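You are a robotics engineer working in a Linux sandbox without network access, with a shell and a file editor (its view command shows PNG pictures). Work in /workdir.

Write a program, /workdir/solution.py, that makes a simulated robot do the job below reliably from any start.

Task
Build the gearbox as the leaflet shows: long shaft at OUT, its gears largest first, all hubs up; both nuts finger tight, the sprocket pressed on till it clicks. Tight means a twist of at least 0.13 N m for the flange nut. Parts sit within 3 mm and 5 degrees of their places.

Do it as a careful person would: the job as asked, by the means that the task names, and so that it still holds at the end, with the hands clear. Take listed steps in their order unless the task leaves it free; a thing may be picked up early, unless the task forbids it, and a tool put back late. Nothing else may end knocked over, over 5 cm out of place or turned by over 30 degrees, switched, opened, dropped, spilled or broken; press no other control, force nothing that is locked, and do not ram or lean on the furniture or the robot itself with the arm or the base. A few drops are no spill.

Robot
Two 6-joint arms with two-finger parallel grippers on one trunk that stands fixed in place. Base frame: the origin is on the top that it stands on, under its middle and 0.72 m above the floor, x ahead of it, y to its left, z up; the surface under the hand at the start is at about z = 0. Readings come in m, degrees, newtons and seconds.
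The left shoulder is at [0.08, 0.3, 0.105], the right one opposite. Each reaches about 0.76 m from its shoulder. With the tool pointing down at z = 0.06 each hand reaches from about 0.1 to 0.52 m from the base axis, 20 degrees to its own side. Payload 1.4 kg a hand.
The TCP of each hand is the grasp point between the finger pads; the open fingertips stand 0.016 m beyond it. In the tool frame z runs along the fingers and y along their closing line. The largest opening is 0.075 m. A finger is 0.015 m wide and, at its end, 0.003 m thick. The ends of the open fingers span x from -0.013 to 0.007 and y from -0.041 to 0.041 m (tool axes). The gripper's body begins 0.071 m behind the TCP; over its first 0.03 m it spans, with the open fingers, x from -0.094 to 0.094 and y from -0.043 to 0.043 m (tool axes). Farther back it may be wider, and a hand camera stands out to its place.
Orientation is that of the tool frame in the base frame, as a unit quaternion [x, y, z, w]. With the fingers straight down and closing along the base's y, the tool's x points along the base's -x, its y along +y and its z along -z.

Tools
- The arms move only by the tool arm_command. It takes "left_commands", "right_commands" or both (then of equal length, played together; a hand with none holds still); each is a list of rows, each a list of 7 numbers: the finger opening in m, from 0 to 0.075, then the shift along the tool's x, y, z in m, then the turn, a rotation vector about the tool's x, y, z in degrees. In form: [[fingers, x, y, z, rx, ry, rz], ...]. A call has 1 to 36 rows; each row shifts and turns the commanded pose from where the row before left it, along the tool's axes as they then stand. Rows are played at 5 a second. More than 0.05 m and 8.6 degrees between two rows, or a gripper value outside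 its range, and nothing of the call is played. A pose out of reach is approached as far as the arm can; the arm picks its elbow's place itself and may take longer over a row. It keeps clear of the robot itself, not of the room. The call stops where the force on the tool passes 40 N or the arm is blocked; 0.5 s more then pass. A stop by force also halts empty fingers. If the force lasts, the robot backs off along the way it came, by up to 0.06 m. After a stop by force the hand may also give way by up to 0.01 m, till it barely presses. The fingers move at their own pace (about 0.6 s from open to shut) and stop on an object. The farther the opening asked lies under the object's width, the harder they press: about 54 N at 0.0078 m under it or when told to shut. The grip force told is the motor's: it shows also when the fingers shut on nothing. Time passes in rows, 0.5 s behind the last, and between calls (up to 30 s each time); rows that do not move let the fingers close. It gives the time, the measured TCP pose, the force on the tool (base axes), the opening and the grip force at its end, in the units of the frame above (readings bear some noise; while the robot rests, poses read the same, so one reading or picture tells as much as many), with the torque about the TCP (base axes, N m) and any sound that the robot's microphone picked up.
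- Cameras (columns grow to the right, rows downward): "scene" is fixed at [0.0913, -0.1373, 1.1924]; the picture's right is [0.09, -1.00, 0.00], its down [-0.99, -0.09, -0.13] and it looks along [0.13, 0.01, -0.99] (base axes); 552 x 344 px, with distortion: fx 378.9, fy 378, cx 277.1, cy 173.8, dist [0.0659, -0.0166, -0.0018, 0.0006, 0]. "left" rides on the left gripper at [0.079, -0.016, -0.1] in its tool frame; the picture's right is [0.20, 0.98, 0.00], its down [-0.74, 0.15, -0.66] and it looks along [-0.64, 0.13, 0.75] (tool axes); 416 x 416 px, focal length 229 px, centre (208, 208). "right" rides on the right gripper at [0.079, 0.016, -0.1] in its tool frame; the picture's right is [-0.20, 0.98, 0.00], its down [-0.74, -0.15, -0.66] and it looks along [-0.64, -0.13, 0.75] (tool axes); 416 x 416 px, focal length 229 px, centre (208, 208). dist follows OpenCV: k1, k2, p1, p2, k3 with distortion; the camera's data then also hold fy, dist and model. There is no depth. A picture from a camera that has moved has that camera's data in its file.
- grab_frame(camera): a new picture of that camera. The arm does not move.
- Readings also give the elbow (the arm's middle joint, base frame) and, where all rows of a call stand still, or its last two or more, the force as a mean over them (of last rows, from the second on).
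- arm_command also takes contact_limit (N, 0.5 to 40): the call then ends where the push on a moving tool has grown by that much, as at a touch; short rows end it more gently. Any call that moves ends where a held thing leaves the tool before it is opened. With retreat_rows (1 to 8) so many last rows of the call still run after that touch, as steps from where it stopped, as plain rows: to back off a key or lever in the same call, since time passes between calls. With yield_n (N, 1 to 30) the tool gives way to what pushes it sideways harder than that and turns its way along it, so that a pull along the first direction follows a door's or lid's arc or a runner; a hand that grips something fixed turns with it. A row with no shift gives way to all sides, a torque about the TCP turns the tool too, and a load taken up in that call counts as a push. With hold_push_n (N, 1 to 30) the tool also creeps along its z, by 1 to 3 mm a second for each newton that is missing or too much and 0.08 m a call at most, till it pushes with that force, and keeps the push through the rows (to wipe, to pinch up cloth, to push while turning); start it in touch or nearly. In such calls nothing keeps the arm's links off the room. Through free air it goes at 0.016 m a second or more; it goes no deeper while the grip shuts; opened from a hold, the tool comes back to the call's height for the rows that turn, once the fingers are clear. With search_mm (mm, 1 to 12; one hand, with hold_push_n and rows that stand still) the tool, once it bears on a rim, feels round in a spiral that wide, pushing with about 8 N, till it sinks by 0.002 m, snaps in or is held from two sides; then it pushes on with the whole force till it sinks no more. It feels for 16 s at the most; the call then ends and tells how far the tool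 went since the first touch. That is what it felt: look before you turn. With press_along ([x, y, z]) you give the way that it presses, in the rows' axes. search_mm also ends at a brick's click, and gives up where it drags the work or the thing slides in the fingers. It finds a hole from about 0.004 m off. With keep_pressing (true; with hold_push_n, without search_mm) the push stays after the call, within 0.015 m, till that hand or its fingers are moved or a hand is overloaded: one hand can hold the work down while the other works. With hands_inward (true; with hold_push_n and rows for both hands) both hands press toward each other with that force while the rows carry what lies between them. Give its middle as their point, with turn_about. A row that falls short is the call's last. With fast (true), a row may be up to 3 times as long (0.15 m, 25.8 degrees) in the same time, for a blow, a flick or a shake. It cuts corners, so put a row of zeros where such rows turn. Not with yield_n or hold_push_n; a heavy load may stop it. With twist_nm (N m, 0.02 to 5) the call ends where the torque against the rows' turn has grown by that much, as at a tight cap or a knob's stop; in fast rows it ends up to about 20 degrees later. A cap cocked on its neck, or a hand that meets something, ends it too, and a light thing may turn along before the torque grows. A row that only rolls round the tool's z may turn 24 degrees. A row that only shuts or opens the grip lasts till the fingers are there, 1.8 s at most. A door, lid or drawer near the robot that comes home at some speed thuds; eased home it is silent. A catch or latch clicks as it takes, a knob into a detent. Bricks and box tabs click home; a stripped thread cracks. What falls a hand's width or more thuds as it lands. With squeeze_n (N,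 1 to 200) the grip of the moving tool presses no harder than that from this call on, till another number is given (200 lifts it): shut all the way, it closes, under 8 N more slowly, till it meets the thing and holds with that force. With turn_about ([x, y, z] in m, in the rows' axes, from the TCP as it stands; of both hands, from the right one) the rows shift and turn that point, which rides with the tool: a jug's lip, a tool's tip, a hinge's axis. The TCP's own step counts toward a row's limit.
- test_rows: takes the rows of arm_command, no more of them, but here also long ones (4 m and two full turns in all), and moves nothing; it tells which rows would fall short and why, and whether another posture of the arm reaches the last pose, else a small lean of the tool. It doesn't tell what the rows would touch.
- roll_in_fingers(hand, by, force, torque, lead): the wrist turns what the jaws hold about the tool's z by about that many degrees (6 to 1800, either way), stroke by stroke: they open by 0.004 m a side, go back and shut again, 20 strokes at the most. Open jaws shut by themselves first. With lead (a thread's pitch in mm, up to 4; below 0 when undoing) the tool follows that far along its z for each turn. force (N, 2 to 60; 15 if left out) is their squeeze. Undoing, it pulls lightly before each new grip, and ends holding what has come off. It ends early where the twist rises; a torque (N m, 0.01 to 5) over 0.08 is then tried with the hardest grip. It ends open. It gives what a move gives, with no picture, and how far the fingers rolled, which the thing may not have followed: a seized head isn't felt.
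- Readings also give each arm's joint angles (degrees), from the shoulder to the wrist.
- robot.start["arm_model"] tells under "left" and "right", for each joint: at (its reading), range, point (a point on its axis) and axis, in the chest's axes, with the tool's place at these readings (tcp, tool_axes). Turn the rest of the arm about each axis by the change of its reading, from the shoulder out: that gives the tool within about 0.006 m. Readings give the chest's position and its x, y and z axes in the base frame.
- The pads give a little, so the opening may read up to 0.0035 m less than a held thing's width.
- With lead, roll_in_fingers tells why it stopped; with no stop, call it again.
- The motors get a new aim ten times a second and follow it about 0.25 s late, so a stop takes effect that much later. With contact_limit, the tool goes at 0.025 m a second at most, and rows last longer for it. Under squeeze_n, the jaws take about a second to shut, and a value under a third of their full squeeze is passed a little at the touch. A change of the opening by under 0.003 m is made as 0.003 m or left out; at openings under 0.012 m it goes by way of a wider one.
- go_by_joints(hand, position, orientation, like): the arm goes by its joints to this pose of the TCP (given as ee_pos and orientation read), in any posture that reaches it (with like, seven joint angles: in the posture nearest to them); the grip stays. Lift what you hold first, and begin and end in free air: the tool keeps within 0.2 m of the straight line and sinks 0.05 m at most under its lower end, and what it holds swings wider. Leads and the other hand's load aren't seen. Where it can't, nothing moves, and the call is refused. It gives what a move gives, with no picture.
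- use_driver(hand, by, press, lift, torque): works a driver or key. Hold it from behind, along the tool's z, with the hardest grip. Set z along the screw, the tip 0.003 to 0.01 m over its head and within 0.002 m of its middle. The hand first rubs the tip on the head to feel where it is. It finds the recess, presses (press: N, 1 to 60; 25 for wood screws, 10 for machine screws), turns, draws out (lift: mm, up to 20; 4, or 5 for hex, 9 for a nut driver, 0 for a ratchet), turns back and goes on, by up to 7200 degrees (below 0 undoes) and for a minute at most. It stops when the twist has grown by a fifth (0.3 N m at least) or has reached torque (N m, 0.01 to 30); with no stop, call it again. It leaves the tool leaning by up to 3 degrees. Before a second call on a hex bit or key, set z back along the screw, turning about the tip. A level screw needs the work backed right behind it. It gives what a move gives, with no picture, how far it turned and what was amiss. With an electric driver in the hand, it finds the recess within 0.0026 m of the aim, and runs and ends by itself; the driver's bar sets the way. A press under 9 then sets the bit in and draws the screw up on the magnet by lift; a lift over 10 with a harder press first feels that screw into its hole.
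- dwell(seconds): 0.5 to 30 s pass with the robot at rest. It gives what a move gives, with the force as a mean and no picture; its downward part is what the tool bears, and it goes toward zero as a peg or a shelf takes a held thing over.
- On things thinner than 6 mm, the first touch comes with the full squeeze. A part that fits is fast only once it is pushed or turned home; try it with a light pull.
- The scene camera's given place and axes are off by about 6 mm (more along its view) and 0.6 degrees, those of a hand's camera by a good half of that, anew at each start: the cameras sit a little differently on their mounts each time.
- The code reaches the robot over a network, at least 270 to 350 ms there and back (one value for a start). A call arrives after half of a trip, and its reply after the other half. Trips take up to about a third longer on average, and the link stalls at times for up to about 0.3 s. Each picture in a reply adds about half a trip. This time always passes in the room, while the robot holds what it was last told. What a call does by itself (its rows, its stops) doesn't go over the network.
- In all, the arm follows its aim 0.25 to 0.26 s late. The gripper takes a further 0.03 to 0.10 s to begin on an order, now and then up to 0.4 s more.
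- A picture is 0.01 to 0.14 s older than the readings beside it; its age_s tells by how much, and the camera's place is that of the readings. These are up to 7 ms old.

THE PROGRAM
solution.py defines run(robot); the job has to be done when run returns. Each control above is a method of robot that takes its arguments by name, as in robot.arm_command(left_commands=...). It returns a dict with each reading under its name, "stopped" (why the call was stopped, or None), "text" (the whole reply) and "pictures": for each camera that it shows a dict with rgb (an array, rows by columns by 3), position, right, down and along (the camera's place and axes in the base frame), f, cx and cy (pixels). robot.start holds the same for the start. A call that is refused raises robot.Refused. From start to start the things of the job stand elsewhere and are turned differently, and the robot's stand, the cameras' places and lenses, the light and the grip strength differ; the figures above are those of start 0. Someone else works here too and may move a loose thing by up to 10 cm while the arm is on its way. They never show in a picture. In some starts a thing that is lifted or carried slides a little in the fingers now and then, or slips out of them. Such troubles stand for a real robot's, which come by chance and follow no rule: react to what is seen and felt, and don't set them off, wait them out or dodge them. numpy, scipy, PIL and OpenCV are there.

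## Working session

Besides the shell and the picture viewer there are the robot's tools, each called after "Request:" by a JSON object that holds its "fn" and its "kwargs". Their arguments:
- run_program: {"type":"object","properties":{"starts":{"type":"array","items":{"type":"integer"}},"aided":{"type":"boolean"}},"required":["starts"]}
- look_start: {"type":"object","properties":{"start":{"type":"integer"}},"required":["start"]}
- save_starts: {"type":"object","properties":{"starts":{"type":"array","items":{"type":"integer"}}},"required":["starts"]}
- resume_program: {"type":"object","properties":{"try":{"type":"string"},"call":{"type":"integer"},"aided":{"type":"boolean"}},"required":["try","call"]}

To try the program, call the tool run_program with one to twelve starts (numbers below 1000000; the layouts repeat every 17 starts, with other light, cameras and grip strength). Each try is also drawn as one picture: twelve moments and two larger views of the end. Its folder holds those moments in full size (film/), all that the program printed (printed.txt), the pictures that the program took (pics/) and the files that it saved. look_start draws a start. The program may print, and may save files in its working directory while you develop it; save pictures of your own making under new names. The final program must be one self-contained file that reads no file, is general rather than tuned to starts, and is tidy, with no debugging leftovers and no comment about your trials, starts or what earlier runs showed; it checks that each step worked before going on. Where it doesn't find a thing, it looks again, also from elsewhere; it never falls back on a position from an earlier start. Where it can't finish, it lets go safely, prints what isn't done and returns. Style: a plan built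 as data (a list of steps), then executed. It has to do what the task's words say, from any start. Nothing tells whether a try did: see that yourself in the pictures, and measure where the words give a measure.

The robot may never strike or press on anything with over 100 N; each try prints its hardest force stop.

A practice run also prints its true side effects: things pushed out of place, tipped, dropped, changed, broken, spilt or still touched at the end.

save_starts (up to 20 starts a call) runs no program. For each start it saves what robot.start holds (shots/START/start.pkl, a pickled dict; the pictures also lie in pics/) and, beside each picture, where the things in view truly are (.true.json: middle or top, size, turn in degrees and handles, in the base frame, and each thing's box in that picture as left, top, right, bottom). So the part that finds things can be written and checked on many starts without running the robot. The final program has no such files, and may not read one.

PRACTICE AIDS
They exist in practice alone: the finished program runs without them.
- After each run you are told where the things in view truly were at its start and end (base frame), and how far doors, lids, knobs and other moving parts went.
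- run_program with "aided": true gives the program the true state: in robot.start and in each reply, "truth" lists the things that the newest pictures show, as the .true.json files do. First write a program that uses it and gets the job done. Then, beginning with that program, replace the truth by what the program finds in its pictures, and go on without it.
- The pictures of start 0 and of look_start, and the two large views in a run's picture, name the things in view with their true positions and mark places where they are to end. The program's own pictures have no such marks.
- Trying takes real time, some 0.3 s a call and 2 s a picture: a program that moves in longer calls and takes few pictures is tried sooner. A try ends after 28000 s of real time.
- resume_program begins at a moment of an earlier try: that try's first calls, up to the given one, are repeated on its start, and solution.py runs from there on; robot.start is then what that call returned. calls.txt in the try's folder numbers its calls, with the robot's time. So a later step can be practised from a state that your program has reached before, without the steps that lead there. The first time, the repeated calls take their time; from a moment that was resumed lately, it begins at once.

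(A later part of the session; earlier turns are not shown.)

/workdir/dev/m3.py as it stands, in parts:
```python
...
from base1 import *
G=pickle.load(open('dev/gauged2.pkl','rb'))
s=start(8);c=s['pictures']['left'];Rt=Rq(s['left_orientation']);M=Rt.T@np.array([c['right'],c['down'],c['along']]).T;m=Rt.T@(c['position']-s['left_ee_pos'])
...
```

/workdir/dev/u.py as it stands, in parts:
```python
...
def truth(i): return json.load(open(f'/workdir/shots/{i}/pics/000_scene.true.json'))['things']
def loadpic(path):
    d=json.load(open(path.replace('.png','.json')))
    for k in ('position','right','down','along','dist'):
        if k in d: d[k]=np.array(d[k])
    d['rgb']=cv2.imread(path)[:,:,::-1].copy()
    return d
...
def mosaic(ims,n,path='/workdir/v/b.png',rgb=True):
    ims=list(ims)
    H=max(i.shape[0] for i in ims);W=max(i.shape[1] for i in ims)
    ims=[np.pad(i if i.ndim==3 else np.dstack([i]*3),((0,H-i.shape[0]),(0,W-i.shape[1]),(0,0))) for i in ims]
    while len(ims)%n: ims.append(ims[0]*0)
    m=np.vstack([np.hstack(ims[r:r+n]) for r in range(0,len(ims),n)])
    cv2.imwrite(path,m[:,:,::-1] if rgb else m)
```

```bash
cd /workdir; cat src/a_geometry.py
```

```text
"""Builds the gearbox of the leaflet with a two-armed robot.

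The arms' readings are degrees off, so every picture of a hand camera is matched
against outline models of the fingers, the housing and the parts. One Kalman
filter learns from these matches where the things are and how each arm errs, and
all moves are planned in the true frame that results. The job itself is the
list PLAN at the end of the file.
"""
import itertools
from dataclasses import dataclass
from typing import Callable

import cv2
import numpy as np
from scipy.spatial.transform import Rotation

MM = 1e-3
DEG = np.pi / 180
SIDES = ("left", "right")
X, Y, Z = np.eye(3)
DOWN = np.diag([-1.0, 1.0, -1.0])


class Trouble(Exception):
    """A step did not work as it should."""


# ------------------------------------------------------------------ geometry

def turn(vector):
    """Rotation matrix of a rotation vector."""
    return cv2.Rodrigues(np.asarray(vector, float))[0]


def turn_vector(matrix):
    return Rotation.from_matrix(matrix).as_rotvec()


def frame(axes=np.eye(3), origin=(0, 0, 0)):
    pose = np.eye(4)
    pose[:3, :3], pose[:3, 3] = axes, origin
    return pose


def inverse(pose):
    return frame(pose[:3, :3].T, -pose[:3, :3].T @ pose[:3, 3])


def carry(pose, points):
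    return np.asarray(points) @ pose[:3, :3].T + pose[:3, 3]


def shifted(pose, shift):
    return frame(pose[:3, :3], pose[:3, 3] + shift)


def twisted(pose, twist):
    """The pose turned about its own origin and shifted, both in its parent's axes."""
    return frame(turn(twist[:3]) @ pose[:3, :3], pose[:3, 3] + twist[3:])


def twist_between(first, second):
    return np.r_[turn_vector(second[:3, :3] @ first[:3, :3].T), second[:3, 3] - first[:3, 3]]


def between(first, second, count):
    """Evenly spaced poses after the first, up to the second."""
    twist = twist_between(first, second)
    return [twisted(first, twist * step / count) for step in range(1, count + 1)]


def upright(position, yaw=0.0):
    return frame(turn(yaw * Z), position)


def tool_axes(yaw, tilt):
    """Fingers down, then tilted about their level closing line toward the heading yaw."""
    return turn(yaw * Z) @ turn(-tilt * Y) @ DOWN


def heading(vector):
    return np.arctan2(vector[1], vector[0])


def level(yaw):
    return np.array([np.cos(yaw), np.sin(yaw), 0.0])


def wrap(angle, period=2 * np.pi):
    return (angle + period / 2) % period - period / 2


def length(vectors):
    return np.linalg.norm(vectors, axis=-1)


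def lean_of(pose):
    return np.arccos(np.clip(pose[2, 2], -1, 1))


def lever(offset):
    """Takes a twist about one point to the twist about the point that far from it."""
    matrix = np.eye(6)
    matrix[3:, :3] = np.cross(np.eye(3), offset).T
    return matrix


def both_parts(axes):
    return np.kron(np.eye(2), axes)


class Linkage:
    """Kinematics of one arm; its joints are swing, shoulder, elbow, pitch, lean and roll."""

    MOVING = [0, 1, 3, 4, 5, 6]
    AXES = np.array([Z, Y, Y, Y, X, Z])
    SQUARE = np.array([0, 0, 90, 90, 90, 0]) * DEG
    MASSES = np.array([1.4, 1.0, 0.4, 0.4, 0.9])

    def __init__(self, start, side):
        model = start["arm_model"][side]
        points, axes, at, ranges = (np.array(model[key], float)[self.MOVING] for key in ("point", "axis", "at", "range"))
        moved, spots, self.signs = frame(origin=start["chest position"]), [], np.ones(6)
        for joint in range(6):
            spots.append(carry(moved, points[joint]))
            self.signs[joint] = np.sign(moved[:3, :3] @ axes[joint] @ self.AXES[joint])
            spin = turn(axes[joint] / length(axes[joint]) * (self.SQUARE[joint] - at[joint] * DEG))
            moved = moved @ frame(spin, points[joint] - spin @ points[joint])
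        base, shoulder, elbow, pitch, lean, roll = spots
        wrist = np.array([roll[0], base[1], lean[2]])
        self.base = np.array([base[0], base[1], shoulder[2]])
        chain = [self.base, shoulder, elbow, pitch, wrist, wrist, carry(moved, model["tcp"])]
        self.links = np.diff(chain, axis=0) * [1, 0, 1]
        self.limits = np.sort((ranges * DEG - self.SQUARE[:, None]) * self.signs[:, None])
        self.straight = -np.arctan2(self.links[2, 0], self.links[2, 2])

    def from_reading(self, degrees):
        return (np.array(degrees)[self.MOVING] * DEG - self.SQUARE) * self.signs

    def forward(self, joints):
        """The tool's pose, the joints' places followed by the TCP, and the joints' axes."""
        axes, spots, hinges = np.eye(3), [self.base], []
        for angle, axis, link in zip(joints, self.AXES, self.links):
            hinges.append(axes @ axis)
            axes = axes @ turn(angle * axis)
            spots.append(spots[-1] + axes @ link)
        return frame(axes @ DOWN, spots[-1]), np.array(spots), np.array(hinges)

    def solve(self, pose):
        """The joints for a pose, with the arm stretched toward it if it is too far."""
        axes = pose[:3, :3] @ DOWN
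        wrist = pose[:3, 3] - axes @ self.links[5] - self.base
        swing = heading(wrist)
        rest = turn(-swing * Z) @ axes
        slope = np.arctan2(rest[0, 2], rest[2, 2])
        out, _, up = np.array([length(wrist[:2]), 0, wrist[2]]) - self.links[0] - turn(slope * Y) @ self.links[3]
        upper, fore, span = length(self.links[1]), length(self.links[2]), np.hypot(out, up)
        bend = np.arccos(np.clip((span ** 2 - upper ** 2 - fore ** 2) / (2 * upper * fore), -1, 1))
        shoulder = np.arctan2(out, up) - np.arctan2(fore * np.sin(bend), upper + fore * np.cos(bend))
        elbow = bend + self.straight
        return np.array([swing, shoulder, elbow, slope - shoulder - elbow,
                         -np.arcsin(np.clip(rest[1, 2], -1, 1)), np.arctan2(rest[1, 0], rest[1, 1])])

    def slack(self, joints):
        """The least angle left to a joint's end or to the stretched arm."""
        ends = np.minimum(joints - self.limits[:, 0], self.limits[:, 1] - joints)
        return min(ends.min(), (joints[2] - self.straight - 8 * DEG) / 3)

    def loads(self, spots, hinges):
        """The torque of the arm's own weight about each joint."""
        middles = np.array([(spots[1] + spots[2]) / 2, (spots[2] + spots[3]) / 2, spots[3], spots[4],
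                            spots[5] - hinges[5] * 0.075 + 0.15 * (spots[6] - spots[5] + hinges[5] * 0.166)])
        arms = np.cross(middles[None] - spots[:6, None], -9.81 * Z * self.MASSES[:, None])
        borne = np.arange(1, 6)[None] >= np.arange(6)[:, None]
        return np.einsum("jmk,jm,jk->j", arms, borne, hinges)
```

```bash
cd /workdir; cat src/b_shapes.py; cat src/c_vision.py
```

```text
# -------------------------------------------------------------------- shapes
# Shapes are given in mm, with the origin in the middle of the thing's foot. An edge
# point is a row: place, tangent, outward normal, and the contrast (inside minus outside,
# in brightness, red over green and blue over yellow; last, as a bright line).

LIGHT, DARK = np.array([1.0, 0, 0, 0]), np.array([-1.0, 0, 0, 0])
STEEL, RIDGE = np.array([0, 0, 1.5, 0]), np.array([0, 0, 0, 1.0])
BRASS, BRONZE = np.array([0, 0, -0.7, 0]), np.array([0, 0.3, -0.5, 0])
TINTS = {"red": np.array([0, 0.6, 0, 0]), "yellow": np.array([0.2, 0, -0.5, 0]),
         "blue": np.array([0, -0.2, 0.6, 0]), "green": np.array([0, -0.7, 0, 0])}

SEAT_Y, SEAT_TOP, SEAT_FLOOR = 25, 24.8, 16.5
POST_Y, POST_TOP, STUD_TOP = 88, 110, 137.5
BEARING_TALL, GEAR_TALL, TEETH_TALL, HUB = 11, 19, 12, 13.2
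SHAFT_PIN, COLLAR_TOP, SHAFT_RADIUS = 14, 17, 7.5
BRIDGE_TALL, NUT_TALL, FLANGE_TALL, NUT_FLAT = 12, 12, 2, 7.5
SPROCKET_TALL, SPROCKET_DISC, SPROCKET_HUB = 15, 5, 13
RACK_Y, RACK_TOP, RACK_HALF = 28, 20, (18, 50)


def edge_rows(places, tangents, normals, contrast):
    places = np.asarray(places, float) * MM
    return np.hstack([np.broadcast_to(part, (len(places), np.shape(part)[-1]))
                      for part in (places, tangents, normals, contrast)])


def circle(middle, radius, contrast, eye=None, facing=(-1, 1)):
    """A level circle; with an eye, only the arc whose normal faces it within these cosines."""
    angles = np.linspace(0, 2 * np.pi, int(np.clip(2.6 * radius, 16, 48)), endpoint=False)
    normals = np.c_[np.cos(angles), np.sin(angles), 0 * angles]
    if eye is not None:
        sight = eye - middle - radius * normals
        cosine = (normals * sight).sum(1) / length(sight)
        normals = normals[(cosine >= facing[0]) & (cosine <= facing[1])]
    return edge_rows(middle + radius * normals, np.cross(Z, normals), normals, contrast)


def line(first, second, outward, contrast, spacing=3.0):
    span = np.subtract(second, first)
    count = max(1, round(length(span) / spacing))
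    return edge_rows(first + np.outer((np.arange(count) + 0.5) / count, span), span / length(span), outward, contrast)


def flanks(foot, top, radii, contrast, eye):
    """The two side lines of an upright cone."""
    sight = (eye - foot) * [1, 1, 0]
    radius = radii[0] + (radii[1] - radii[0]) * (eye[2] - foot[2]) / (top - foot[2])
    spread = np.arccos(np.clip(radius / length(sight), -1, 1))
    normals = [level(heading(sight) + sign * spread) for sign in (1, -1)]
    return np.vstack([line(foot + radii[0] * normal, foot + (top - foot[2]) * Z + radii[1] * normal, normal, contrast)
                      for normal in normals])


def drum(foot, top, radius, contrast, eye):
    """The outline of an upright cylinder."""
    return np.vstack([circle(foot * [1, 1, 0] + top * Z, radius, contrast, eye, (-1, 0.05)),
                      circle(foot, radius, contrast, eye, (0.05, 1)), flanks(foot, top, (radius, radius), contrast, eye)])


def prism(corners, foot, top, contrast, eye, spacing=3.0):
    """The outline of an upright prism whose corners run anticlockwise."""
    rows = []
    for first, second in zip(corners, np.roll(corners, -1, 0)):
        normal = np.cross(second - first, Z) / length(second - first)
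        height = foot if normal @ (eye - first) > 0 else top
        if height is not None:
            rows.append(line(first + height * Z, second + height * Z, normal, contrast, spacing))
    return np.vstack(rows) if rows else np.zeros((0, 13))


def housing_edges(eye):
    rim = [np.array([59 * np.cos(angle), 45 + 59 * np.sin(angle), 29.2]) for angle in np.linspace(0, np.pi / 2, 5)]
    rows = []
    for sign in (1, -1):
        seat, post = sign * SEAT_Y * Y, sign * POST_Y * Y
        rows += [circle(seat + SEAT_TOP * Z, 23.3, LIGHT), circle(seat + SEAT_TOP * Z, 17.8, DARK, eye, (-1, 0.05)),
                 circle(seat + SEAT_FLOOR * Z, 11.7, DARK, eye, (-1, 0.2)),
                 flanks(post + 40 * Z, POST_TOP, (14.6, 11.8), DARK, eye),
                 circle(post + POST_TOP * Z, 11.8, STEEL, eye, (-1, 0)),
                 circle(post + STUD_TOP * Z, 4.2, STEEL, eye, (-1, 0.05))]
        for end in (1, -1):
            corners = [corner * [end, sign, 1] for corner in [rim[0] * [1, 0, 1]] + rim]
            rows += [line(first, second, [end, sign, 0], RIDGE) for first, second in zip(corners, corners[1:])]
            rows.append(line(seat + [28 * end, 0, 18], seat + [48 * end, 0, 18], Y, RIDGE))
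            if end * eye[0] > 40:
                rows.append(circle(np.array([63.7 * end, 78.2 * sign, 16.2]), 5, DARK, eye, (-1, 0.05)))
    return np.vstack(rows)


def rack_edges(eye):
    corners = np.array([[1, -1, 0], [1, 1, 0], [-1, 1, 0], [-1, -1, 0]]) * [*RACK_HALF, 0]
    return prism(corners, 0, RACK_TOP, 2 * BRONZE, eye)


def bearing_edges(eye):
    top = BEARING_TALL * Z
    return np.vstack([circle(top, 14.35, DARK), circle(top, 11.05, LIGHT), circle(top, 17.3, STEEL, eye, (-1, 0))])


def shaft_edges(tall):
    def edges(eye):
        return np.vstack([circle(COLLAR_TOP * Z, 11.7, STEEL), circle(tall * Z, 6.4, STEEL)])
    return edges


def gear_edges(colour):
    def edges(eye):
        return np.vstack([drum(TEETH_TALL * Z, GEAR_TALL, HUB, TINTS[colour], eye), circle(GEAR_TALL * Z, 8.4, -TINTS[colour])])
    return edges


def bridge_edges(eye):
    rows = []
    for sign in (1, -1):
        bush, hole = sign * SEAT_Y * Y + BRIDGE_TALL * Z, sign * POST_Y * Y + BRIDGE_TALL * Z
        rows += [circle(bush, 10.5, BRONZE), circle(hole, 5.5, DARK),
                 line([19 * sign, -80, BRIDGE_TALL], [19 * sign, 80, BRIDGE_TALL], sign * X, STEEL + 0.3 * LIGHT, 5)]
    return np.vstack(rows)


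def nut_edges(eye):
    corners = np.array([level(angle) for angle in np.arange(30, 390, 60) * DEG]) * NUT_FLAT / np.cos(30 * DEG)
    return np.vstack([circle(0 * Z, 10.5, BRASS, eye, (0, 1)), circle(FLANGE_TALL * Z, 10.5, BRASS, eye, (-0.3, 0)),
                      circle(NUT_TALL * Z, 4.6, DARK), prism(corners, None, NUT_TALL, BRASS, eye, 2.0)])


def sprocket_edges(eye):
    rows = [circle(SPROCKET_TALL * Z, 7.7, DARK, eye, (-1, -0.1)), circle(SPROCKET_TALL * Z, SPROCKET_HUB, LIGHT, eye, (0.1, 1))]
    for angle in np.arange(0, 360, 30) * DEG:
        for middle, radius, bearing in ((0 * Z, 26, angle + 15 * DEG), (24.5 * level(angle), -4.2, angle - 50 * DEG),
                                        (24.5 * level(angle), -4.2, angle), (24.5 * level(angle), -4.2, angle + 50 * DEG)):
            normal = level(bearing)
            place = middle + radius * normal
            height = 0 if normal @ (eye - place) > 0 else SPROCKET_DISC
            rows.append(edge_rows([place + height * Z], np.cross(Z, normal), normal, DARK))
    return np.vstack(rows)


FINGER_Z = np.array([13.6, 12, 4, -4, -12, -24, -36, -46, -71])
FINGER_INNER = np.array([-0.2, -0.1, 0.3, 0.7, 1.1, 1.7, 2.3, 2.8, 4.0])
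FINGER_OUTER = np.array([2.6, 3.0, 4.4, 5.9, 7.1, 11.9, 16.9, 21.0, 30.0])
FINGER_BACK = np.array([5.0, -3.6, -12.9, -20.7, -27.5, -37.9, -48.2, -56.2, -90.0])
FINGER_FRONT = 7.0


def finger_lines(width, sign):
    """A finger's front outer, front inner and back inner edge in the tool's frame."""
    front, inner, outer = 0 * FINGER_Z + FINGER_FRONT, width / 2 + FINGER_INNER, width / 2 + FINGER_OUTER
    return np.c_[front, sign * outer, FINGER_Z], np.c_[front, sign * inner, FINGER_Z], np.c_[FINGER_BACK, sign * inner, FINGER_Z]


def finger_edges(width):
    def edges(eye):
        rows = []
        for sign in (1, -1):
            outer, front, back = finger_lines(width, sign)
            rows.append(line(outer[0], front[0], X + Z, DARK, 1.0))
            for corners, normal in ((outer[:-1], sign * Y), (back[1:-2], -sign * Y)):
                rows += [line(first, second, normal, DARK) for first, second in zip(corners, corners[1:])]
        return np.vstack(rows)
    return edges


@dataclass(frozen=True)
class Shape:
    """solids are upright cylinders (x, y, radius, foot, top); period is the turn that leaves it the same."""
    edges: Callable
    solids: tuple = ()
    period: float = 0.0

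    @property
    def tall(self):
        return max(solid[4] for solid in self.solids) * MM


def shaft_shape(tall):
    return Shape(shaft_edges(tall), ((0, 0, SHAFT_RADIUS, 0, tall), (0, 0, 12, SHAFT_PIN, COLLAR_TOP)))


def gear_shape(colour, teeth):
    return Shape(gear_edges(colour), ((0, 0, 1.25 * (teeth + 2), 0, TEETH_TALL), (0, 0, HUB, TEETH_TALL, GEAR_TALL)))


TEETH = {"small red gear": 14, "large red gear": 26, "small yellow gear": 16, "large yellow gear": 24,
         "small blue gear": 17, "large blue gear": 23, "small green gear": 15, "large green gear": 25}
POSTS = tuple(solid for y in (POST_Y, -POST_Y)
              for solid in ((0, y, 14.5, 0, 60), (0, y, 12.5, 60, POST_TOP), (0, y, 5, POST_TOP, STUD_TOP)))
SHAPES = {
    "housing": Shape(housing_edges, POSTS, np.pi),
    "rack": Shape(rack_edges, tuple((0, y, 18, 0, RACK_TOP) for y in (-36, -12, 12, 36)), np.pi),
    "bearing": Shape(bearing_edges, ((0, 0, 17.5, 0, BEARING_TALL),)),
    "long shaft": shaft_shape(128),
    "short shaft": shaft_shape(106),
    "bridge": Shape(bridge_edges, tuple((0, y, 19, 0, BRIDGE_TALL) for y in range(-85, 86, 17)), np.pi),
    "nut": Shape(nut_edges, ((0, 0, 10.5, 0, FLANGE_TALL), (0, 0, NUT_FLAT, FLANGE_TALL, NUT_TALL)), 60 * DEG),
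    "sprocket": Shape(sprocket_edges, ((0, 0, 26, 0, SPROCKET_DISC), (0, 0, SPROCKET_HUB, SPROCKET_DISC, SPROCKET_TALL)), 30 * DEG),
    **{name: gear_shape(name.split()[1], teeth) for name, teeth in TEETH.items()},
}


# -------------------------------------------------------------------- vision

def sample(image, pixels):
    """Bilinear values of an image at an array of pixels with two leading axes."""
    return cv2.remap(image, (pixels - 0.5).astype(np.float32), None, cv2.INTER_LINEAR, borderMode=cv2.BORDER_REPLICATE)


def hidden_by(points, eye, solids, shrink=0.8 * MM):
    """Which points lie behind one of the upright cylinders, seen from the eye."""
    if not len(solids):
        return np.zeros(len(points), bool)
    sight = (eye - points)[:, None]
    rise = np.where(abs(sight[..., 2]) < 1e-6, 1e-6, sight[..., 2])
    ends = np.sort([(solids[:, 3] + shrink - points[:, 2:]) / rise, (solids[:, 4] - shrink - points[:, 2:]) / rise], axis=0)
    first, last = np.maximum(ends[0], 0), np.minimum(ends[1], 1)
    offset = solids[None, :, :2] - points[:, None, :2]
    nearest = np.clip((offset * sight[..., :2]).sum(-1) / ((sight[..., :2] ** 2).sum(-1) + 1e-12), first, np.maximum(first, last))
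    return ((last > first) & (length(nearest[..., None] * sight[..., :2] - offset) < solids[:, 2] - shrink)).any(1)


class View:
    """A picture in logarithmic brightness and opponent colours, with the camera's pose."""

    def __init__(self, picture, side=None):
        self.side = side
        axes = np.array([picture["right"], picture["down"], picture["along"]]).T
        self.told = frame(Rotation.from_matrix(axes).as_matrix(), picture["position"])
        self.pose = self.told
        self.focal = np.array([picture["f"], picture.get("fy", picture["f"])])
        self.centre = np.array([picture["cx"], picture["cy"]])
        self.distortion = picture.get("dist")
        red, green, blue = cv2.split(np.log(cv2.GaussianBlur(np.float32(picture["rgb"]), (0, 0), 0.7) + 12))
        self.image = cv2.merge([(red + green + blue) / 3, red - green, blue - (red + green) / 2])
        self.free = np.ones(red.shape, np.float32)

    @property
    def eye(self):
        return self.pose[:3, 3]

    def project(self, points):
        local = (points - self.eye) @ self.pose[:3, :3]
        flat = np.where(local[..., 2:] > 0.01, local[..., :2] / np.maximum(local[..., 2:], 0.01), 9.0)
        if self.distortion is not None:
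            k1, k2, p1, p2, k3 = self.distortion
            x, y = np.moveaxis(np.clip(flat, -1.3, 1.3), -1, 0)
            square = x * x + y * y
            gain = 1 + square * (k1 + square * (k2 + square * k3))
            flat = np.stack([x * gain + 2 * p1 * x * y + p2 * (square + 2 * x * x),
                             y * gain + 2 * p2 * x * y + p1 * (square + 2 * y * y)], -1)
        return flat * self.focal + self.centre

    def inside(self, pixels, border=3):
        return ((pixels > border) & (pixels < np.array(self.free.shape[::-1]) - border)).all(-1)

    def shows(self, pixels):
        return self.inside(pixels) & (sample(self.free, np.atleast_2d(pixels)[None] if pixels.ndim < 3 else pixels)
                                      .reshape(pixels.shape[:-1]) > 0.5)

    def hide_gripper(self, tool, width):
        """Blanks out the fingers and the gripper's body."""
        covered = np.zeros(self.free.shape, np.uint8)
        body = np.array(list(itertools.product((16, -60), (-70, 70), (-69, -80))))
        pieces = [body]
        for sign in (1, -1):
            corners = np.array(finger_lines(width / MM, sign))
            pieces += [corners[:, step:step + 2].reshape(-1, 3) for step in range(len(FINGER_Z) - 1)]
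        for piece in pieces:
            cv2.fillConvexPoly(covered, cv2.convexHull(np.int32(self.project(carry(tool, piece * MM)))), 1)
        self.free = np.float32(cv2.dilate(np.maximum.accumulate(covered * (np.arange(len(covered)) > 340)[:, None], 0).astype(np.uint8)
                                          | covered, np.ones((5, 5), np.uint8)) == 0)


@dataclass
class Match:
    """An outline laid on a picture: the twist that fits, its information, and how much of it was found."""
    twist: np.ndarray
    information: np.ndarray
    target: np.ndarray
    share: float
    count: int
    score: float


class Outline:
    """The edge points of a thing that a view should show, and the search for them."""

    STRONG = 0.12

    def __init__(self, view, shape, pose, solids, masked=True):
        self.view, self.shape, self.pose, self.solids, self.masked = view, shape, pose, solids, masked

    def lay(self, twist):
        """Pixels, normals in the picture, their derivative by the twist, and contrasts."""
        view, pose = self.view, twisted(self.pose, twist)
        eye = carry(inverse(pose), view.eye)
        rows = self.shape.edges(eye / MM)
        rows = rows[~hidden_by(rows[:, :3], eye, np.reshape(self.shape.solids, (-1, 5)) * MM)]
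        points = carry(pose, rows[:, :3])
        pixels = view.project(points)
        seen = (view.shows(pixels) if self.masked else view.inside(pixels)) & ~hidden_by(points, view.eye, self.solids, -0.7 * MM)
        rows, points, pixels = rows[seen], points[seen], pixels[seen]
        by_shift = np.stack([view.project(points + 1e-5 * axis) - pixels for axis in (X, Y, Z)], -1) / 1e-5
        along, outward = (np.einsum("nij,nj->ni", by_shift, rows[:, part] @ pose[:3, :3].T) for part in (slice(3, 6), slice(6, 9)))
        normals = along[:, ::-1] * [1, -1] / (length(along)[:, None] + 1e-9)
        normals *= np.sign((normals * outward).sum(1))[:, None]
        derivative = np.concatenate([np.cross((points - pose[:3, 3])[:, None], by_shift), by_shift], -1)
        return pixels, normals, derivative, rows[:, 9:]

    def coarse(self, twist, spread, tries):
        """The best few twists from sliding the outline over the picture."""
        pixels, normals, derivative, contrasts = self.lay(twist)
        if len(pixels) < 8:
            return []
        mean = derivative.mean(0)
        scatter = mean @ spread @ mean.T + np.eye(2)
        if np.trace(scatter) < 4.5:
            return [twist]
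        reach = np.minimum(3.5 * np.sqrt(np.diag(scatter)), 60)
        slides = np.stack(np.meshgrid(*(np.arange(-half, half + 1, 1.5) for half in reach)), -1)
        pick = slice(None, None, 1 + len(pixels) // 160)
        spots, normals, contrasts = slides.reshape(-1, 1, 2) + pixels[pick], normals[pick], contrasts[pick]
        inner, middle, outer = (sample(self.view.image, spots + step * normals) for step in (-2, 0, 2))
        answer = ((inner - outer) * contrasts[:, :3]).sum(-1) + contrasts[:, 3] * (middle - (inner + outer) / 2)[..., 0]
        found = (np.tanh(answer / (2 * self.STRONG)) * self.view.inside(spots)).mean(1).reshape(slides.shape[:2])
        found = np.float32(found - 0.01 * np.einsum("abi,ij,abj->ab", slides, np.linalg.inv(scatter), slides))
        peaks = np.argwhere(found >= cv2.dilate(found, np.ones((5, 5), np.uint8)))
        peaks = sorted(peaks, key=lambda peak: -found[tuple(peak)])[:tries]
        gain = spread @ mean.T @ np.linalg.inv(scatter - 0.99 * np.eye(2))
        return [twist + gain @ slides[tuple(peak)] for peak in peaks]

    def measure(self, pixels, normals, contrasts, reach):
        """How far along its normal each point's edge lies, and how clear that edge is."""
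        steps = np.arange(-reach - 2, reach + 2.1, 0.5)
        spots = pixels[:, None] + steps[:, None] * normals[:, None]
        tangents = normals[:, None, ::-1] * [1, -1]
        profile = sum(sample(self.view.image, spots + step * tangents) for step in (-0.8, 0, 0.8)) / 3
        answer = np.einsum("nsc,nc->ns", profile[:, 3:-5] - profile[:, 5:-3], contrasts[:, :3])
        answer += contrasts[:, 3:] * (profile[:, 4:-4] - (profile[:, :-8] + profile[:, 8:]) / 2)[..., 0]
        steps = steps[4:-4]
        before, here, after = answer[:, :-2], answer[:, 1:-1], answer[:, 2:]
        merit = np.where((here >= before) & (here >= after), here, 0) * np.exp(-0.5 * (steps[1:-1] / reach) ** 2)
        best = (np.arange(len(pixels)), merit.argmax(1))
        offsets = steps[1:-1][best[1]] + 0.25 * (before - after)[best] / np.minimum((before - 2 * here + after)[best], -1e-6)
        clear = np.where(merit[best] > 0.2 * self.STRONG, np.minimum(here[best] / self.STRONG, 1), 0)
        return np.where(clear > 0, offsets, 0), clear

    def refine(self, twist, spread, reaches):
        for reach in reaches:
            pixels, normals, derivative, contrasts = self.lay(twist)
            if len(pixels) < 8:
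                return None
            offsets, clear = self.measure(pixels, normals, contrasts, reach)
            slope = np.einsum("ni,nij->nj", normals, derivative)
            wanted, misses = offsets + slope @ twist, offsets
            for scale in (reach, reach / 2, reach / 4):
                weights = clear / (1 + (misses / scale) ** 2) / 0.6 ** 2
                information, target = slope.T @ (weights[:, None] * slope), slope.T @ (weights * wanted)
                pull = np.linalg.solve(np.eye(6) + information @ spread, target)
                twist = spread @ pull
                misses = wanted - slope @ twist
        found = (np.minimum(2 * clear, 1) * np.exp(-0.5 * (misses / 0.7) ** 2)).sum()
        return Match(twist, information, target, found / len(pixels), len(pixels), found / (len(pixels) + 10) - 0.004 * pull @ twist)

    def match(self, spread, tries=3):
        """The best fit, given the covariance of the thing's twist against the camera."""
        yaws, period = [0.0], self.shape.period
        axis = self.pose[:3, 2]
        doubt = np.sqrt(max(axis @ spread[:3, :3] @ axis, 0))
        if period and doubt > period / 8:
            yaws = np.arange(-2, 3) * period / 5
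        starts = [twist for yaw in yaws for twist in self.coarse(np.r_[yaw * axis, 0, 0, 0], spread, tries if len(yaws) == 1 else 1)]
        matches = [self.refine(twist, spread, (4, 3, 2.5, 2, 1.5, 1.5)) for twist in starts]
        return max((match for match in matches if match), key=lambda match: match.score, default=None)
```

```bash
cd /workdir; cat dev/u.py dev/base1.py dev/build.py dev/ba.py; ls runs/* | head -80; ls shots/0 shots/0/pics
```

```text
import numpy as np,cv2,pickle,json,glob
np.set_printoptions(precision=4,suppress=True,linewidth=170)
def start(i): return pickle.load(open(f'/workdir/shots/{i}/start.pkl','rb'))
def truth(i): return json.load(open(f'/workdir/shots/{i}/pics/000_scene.true.json'))['things']
def loadpic(path):
    d=json.load(open(path.replace('.png','.json')))
    for k in ('position','right','down','along','dist'):
        if k in d: d[k]=np.array(d[k])
    d['rgb']=cv2.imread(path)[:,:,::-1].copy()
    return d
def proj(c,P):
    R=np.array([c['right'],c['down'],c['along']]);X=(P-c['position'])@R.T
    x=X[...,0]/X[...,2];y=X[...,1]/X[...,2]
    if 'dist' in c:
        k1,k2,p1,p2,k3=c['dist'];r=x*x+y*y;g=1+k1*r+k2*r*r+k3*r**3
        x,y=x*g+2*p1*x*y+p2*(r+2*x*x),y*g+p1*(r+2*y*y)+2*p2*x*y
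    return np.stack([c['f']*x+c['cx'],c.get('fy',c['f'])*y+c['cy']],-1)
def mosaic(ims,n,path='/workdir/v/b.png',rgb=True):
    ims=list(ims)
    H=max(i.shape[0] for i in ims);W=max(i.shape[1] for i in ims)
    ims=[np.pad(i if i.ndim==3 else np.dstack([i]*3),((0,H-i.shape[0]),(0,W-i.shape[1]),(0,0))) for i in ims]
    while len(ims)%n: ims.append(ims[0]*0)
    m=np.vstack([np.hstack(ims[r:r+n]) for r in range(0,len(ims),n)])
    cv2.imwrite(path,m[:,:,::-1] if rgb else m)
import numpy as np, cv2, pickle, time
from scipy.spatial.transform import Rotation as Rot
def Rq(q): return Rot.from_quat(q).as_matrix()
def rv(v): return Rot.from_rotvec(np.radians(v)).as_matrix()
def lg(R): return np.degrees(Rot.from_matrix(R).as_rotvec())
DOWN=np.diag([-1.,1,-1])
def pose(yaw,tilt=0,roll=0):
    return rv([0,0,yaw])@rv([0,-tilt,0])@DOWN@rv([0,0,roll])
def ik(h,p,R):
    b=np.array([0.06,0.3 if h=='left' else -0.3,0.105])
    M=R@DOWN;W=np.array(p)-M@[-0.044,0,-0.1663]-b
    psi=np.arctan2(W[1],W[0])
    ph,l,r=Rot.from_matrix(rv([0,0,-np.degrees(psi)])@M).as_euler('YXZ')
    x=np.hypot(W[0],W[1])-0.02+0.074*np.sin(ph);z=W[2]+0.074*np.cos(ph)
    a,c=0.264,np.hypot(.245,.06);d=np.hypot(x,z)
    if d>a+c-0.003: return None
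    s=np.arctan2(x,z)-np.arccos((a*a+d*d-c*c)/(2*a*d));e=np.pi-np.arccos((a*a+c*c-d*d)/(2*a*c))-np.arctan2(.245,.06)
    q=np.degrees([psi,s,e,ph-s-e,l,r])
    if not(-85<q[1]<115 and q[2]<82 and -175<q[3]<-4 and abs(q[4])<85 and abs(q[5])<115): return None
    return q
class Arm:
    def __init__(s,robot,h):
        s.r=robot;s.h=h;s.last=robot.start;s.w=robot.start[h+'_width'];s.log=[]
    def meas(s): return np.array(s.last[s.h+'_ee_pos']),Rq(s.last[s.h+'_orientation'])
    def rows(s,way,step=0.03,ang=7,w=None):
        if w is not None: s.w=w
        p0,R0=s.meas();out=[]
        for p,R in way:
            p=np.array(p,float)
            d=lg(R0.T@R);n=int(max(1,np.ceil(np.linalg.norm(p-p0)/step),np.ceil(np.linalg.norm(d)/ang)))
            dp=(p-p0)/n
            for i in range(n):
                out.append([s.w,*(R0.T@dp),*(d/n)]);R0=R0@rv(d/n)
            p0=p
        return [[float(x) for x in r] for r in out]
    def send(s,rows,**k):
        for i in range(0,len(rows),36):
            s.last=s.r.arm_command(**{s.h+'_commands':rows[i:i+36]},**k)
        for k in s.last:
            if 'reach' in k: print(k,s.last[k])
        if s.last['stopped']: print('STOP',s.last['stopped'])
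        return s.last
    def go(s,p,R,step=0.03,w=None,**k): return s.send(s.rows([(p,R)],step,w=w),**k)
    def hold(s,n=1,w=None,**k):
        if w is not None: s.w=w
        return s.send([[s.w,0,0,0,0,0,0]]*n,**k)
    def shot(s,tag=''):
        r=s.r.grab_frame(camera=s.h);c=r['pictures'][s.h]
        s.log.append(dict(tag=tag,pic=c,q=s.last[s.h+'_joint angles'],pose=s.meas(),w=s.last[s.h+'_width'],truth=r.get('truth'),hand=s.h))
        return c
import glob,sys
src=''.join(open(f).read() for f in sorted(glob.glob('/workdir/src/*.py')))
open('/workdir/dev/core.py','w').write(src)
out=src+''.join('\n\n'+open('/workdir/dev/'+t).read() for t in sys.argv[1:])
open('/workdir/solution.py','w').write(out)
import sys;sys.path.insert(0,'dev')
from u import *
from scipy.spatial.transform import Rotation as Rot
from scipy.optimize import least_squares
import scipy.sparse as sp
run=sys.argv[1];hand=sys.argv[2]
fs=sorted(glob.glob(f'runs/{run}/pics/*{hand}.png'));P=[loadpic(f) for f in fs];N=len(P)
sift=cv2.SIFT_create(contrastThreshold=0.015,enable_precise_upscale=True)
K=[];D=[]
for c in P:
    g=cv2.cvtColor(c['rgb'],cv2.COLOR_RGB2GRAY)
    dark=(cv2.GaussianBlur(g,(0,0),2)<75).astype(np.uint8);dark[:165]=0
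    n,l=cv2.connectedComponents(dark);m=np.isin(l,[x for x in np.unique(l[395:410,150:260]) if x])
    m[345:]=1
    m=1-cv2.dilate(m.astype(np.uint8),np.ones((11,11)))
    k,d=sift.detectAndCompute(g,m*255)
    d=np.sqrt(d/d.sum(1,keepdims=True))
    K.append(np.array([x.pt for x in k])+0.5);D.append(d)
ray=lambda i,k:np.c_[(k-208)/P[i]['f'],np.ones(len(k))]
R0=[np.array([c['right'],c['down'],c['along']]).T for c in P];R0=[Rot.from_matrix(r).as_matrix() for r in R0];C0=np.array([c['position'] for c in P])
bf=cv2.BFMatcher();par={}
def find(a):
    while par.setdefault(a,a)!=a: a=par[a]
    return a
for i in range(N):
    for j in range(i):
        m=[(a.queryIdx,a.trainIdx) for a,b in bf.knnMatch(D[i],D[j],k=2) if a.distance<0.72*b.distance]
        if len(m)<10: continue
        m=np.array(m);a=ray(i,K[i][m[:,0]]);b=ray(j,K[j][m[:,1]])
        u=a@R0[i].T;v=b@R0[j].T;t=C0[i]-C0[j]
        if np.linalg.norm(t)<0.01: continue
        n=np.cross(t,u);e=np.abs((n*v).sum(1))/np.linalg.norm(n,axis=1)/np.linalg.norm(v,axis=1)
        ok=e<0.1
        if ok.sum()<10: continue
        E,inl=cv2.findEssentialMat(a[ok,:2],b[ok,:2],np.eye(3),cv2.RANSAC,0.999,0.8/229)
        if inl is None or inl.sum()<10: continue
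        for x,y in m[ok][inl.ravel()>0]: par[find((i,x))]=find((j,y))
tr={}
for a in list(par): tr.setdefault(find(a),[]).append(a)
tr=[t for t in tr.values() if len(t)>=3 and len({a[0] for a in t})==len(t)]
X=[];obs=[]
for t in tr:
    A=np.zeros((3,3));b=np.zeros(3)
    for i,k in t:
        d=R0[i]@ray(i,K[i][k:k+1])[0];d/=np.linalg.norm(d);M=np.eye(3)-np.outer(d,d);A+=M;b+=M@C0[i]
    if np.linalg.eigvalsh(A)[0]<0.01: continue
    x=np.linalg.solve(A,b)
    if not(-0.06<x[2]<0.3 and x[0]<0.9) or min(np.linalg.norm(x-C0[i]) for i,k in t)<0.06: continue
    for i,k in t: obs.append((i,len(X),*K[i][k]))
    X.append(x)
X=np.array(X);obs=np.array(obs);ci=obs[:,0].astype(int);pi=obs[:,1].astype(int);uv=obs[:,2:]
print(len(X),len(obs),np.bincount(ci,minlength=N))
R=np.array(R0);C=C0.copy();f=P[0]['f']
for it in range(40):
    Y=np.einsum('nji,nj->ni',R[ci],X[pi]-C[ci]);r=f*Y[:,:2]/Y[:,2:]+208-uv
    e=np.linalg.norm(r,axis=1);s=max(0.5,8*0.8**it);w=1/np.sqrt(1+(e/s)**2)**1.5/0.4
    Jp=np.zeros((len(Y),2,3));Jp[:,0,0]=Jp[:,1,1]=f/Y[:,2];Jp[:,:,2]=-f*Y[:,:2]/Y[:,2:]**2
    JX=Jp@R[ci].transpose(0,2,1);Jw=np.cross(JX,(X[pi]-C[ci])[:,None,:])
    J=np.concatenate([Jw,-JX,JX],2)*w[:,None,None]
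    col=np.concatenate([ci[:,None]*6+np.arange(6),6*N+pi[:,None]*3+np.arange(3)],1)
    J=sp.csr_matrix((J.ravel(),(np.repeat(np.arange(2*len(Y)),9),np.repeat(col,2,0).ravel())),shape=(2*len(Y),6*N+3*len(X)))
    pw=np.r_[np.tile([1/.04]*3+[1/.008]*3,N),np.full(3*len(X),5)]**2
    pr=np.r_[np.c_[Rot.from_matrix(R@np.array(R0).transpose(0,2,1)).as_rotvec(),C-C0].ravel(),np.zeros(3*len(X))]
    d=-sp.linalg.spsolve((J.T@J+sp.diags(pw)).tocsc(),J.T@(r*w[:,None]).ravel()+pw*pr)
    dc=d[:6*N].reshape(N,6);R=Rot.from_rotvec(dc[:,:3]).as_matrix()@R;C=C+dc[:,3:];X=X+d[6*N:].reshape(-1,3)
print(np.median(e),(e<1).mean())
pickle.dump(dict(fs=fs,R=R,C=C,X=X,n=np.bincount(ci[e<1],minlength=N)),open(f'dev/ba_{run}_{hand}.pkl','wb'))
for i in range(N): print(fs[i][-12:-9],(e[ci==i]<1).sum(),np.degrees(Rot.from_matrix(R[i]@R0[i].T).as_rotvec()).round(1),((C[i]-C0[i])*1e3).round(1))
runs/002_start1:
pics

runs/003_start3:
calls.txt
film
film.png
pics
printed.txt
solution.py

runs/004_start5:
calls.txt
film
film.png
pics
printed.txt
solution.py

runs/005_start8:
calls.txt
film
film.png
pics
printed.txt
solution.py

runs/006_start4:
calls.txt
film
film.png
log.pkl
pics
printed.txt
solution.py
shots/0:
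pics
start.pkl

shots/0/pics:
000_left.json
000_left.png
000_left.true.json
000_right.json
000_right.png
000_right.true.json
000_scene.json
000_scene.png
000_scene.true.json
```

View /workdir/start0/pics/000_scene.png

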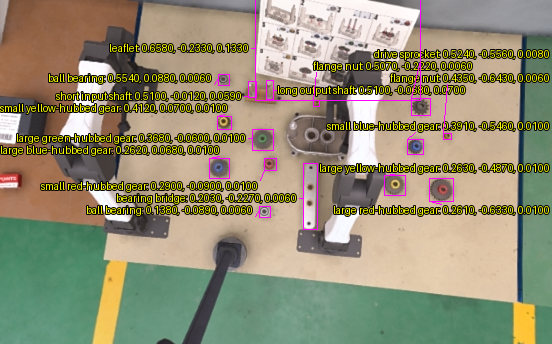

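```bash
cd /workdir; cat > dev/t2.py <<'E'
import sys;sys.path.insert(0,'dev')
from u import *
fs=sorted(glob.glob('runs/005_start8/pics/*left.png'))
print(len(fs))
ims=[]
for f in fs:
    im=cv2.resize(loadpic(f)['rgb'],(260,260),interpolation=cv2.INTER_AREA);cv2.putText(im,f[-12:-9],(3,15),0,.5,(255,0,0),2);ims.append(im)
mosaic(ims,7)
g=pickle.load(open('dev/gauged2.pkl','rb'));print(type(g),g.keys() if isinstance(g,dict) else len(g))
for t in truth(8): print(t['name'],t['centre'] if 'centre' in t else t,t.get('yaw'))
E
python dev/t2.py
```

```text
44
<class 'list'> 23
ball bearing [0.516, 0.235, 0.006] -165.0
short input shaft [0.51, 0.388, 0.059] -90.0
ball bearing [0.404, 0.345, 0.006] -112.0
long output shaft [0.51, 0.332, 0.07] -90.0
small red-hubbed gear [0.225, 0.36, 0.01] -116.0
large red-hubbed gear [0.284, -0.083, 0.01] -109.0
small yellow-hubbed gear [0.351, 0.458, 0.01] -151.0
large yellow-hubbed gear [0.118, 0.013, 0.01] 79.0
large blue-hubbed gear [0.232, 0.447, 0.01] 46.0
small blue-hubbed gear [0.39, -0.068, 0.01] -39.0
large green-hubbed gear [0.306, 0.308, 0.01] -87.0
small green-hubbed gear [0.379, 0.014, 0.01] 134.0
bearing bridge [0.25, 0.132, 0.006] 82.0
flange nut [0.512, 0.111, 0.006] -123.0
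flange nut [0.559, 0.127, 0.006] 4.0
drive sprocket [0.555, -0.238, 0.008] 158.0
```

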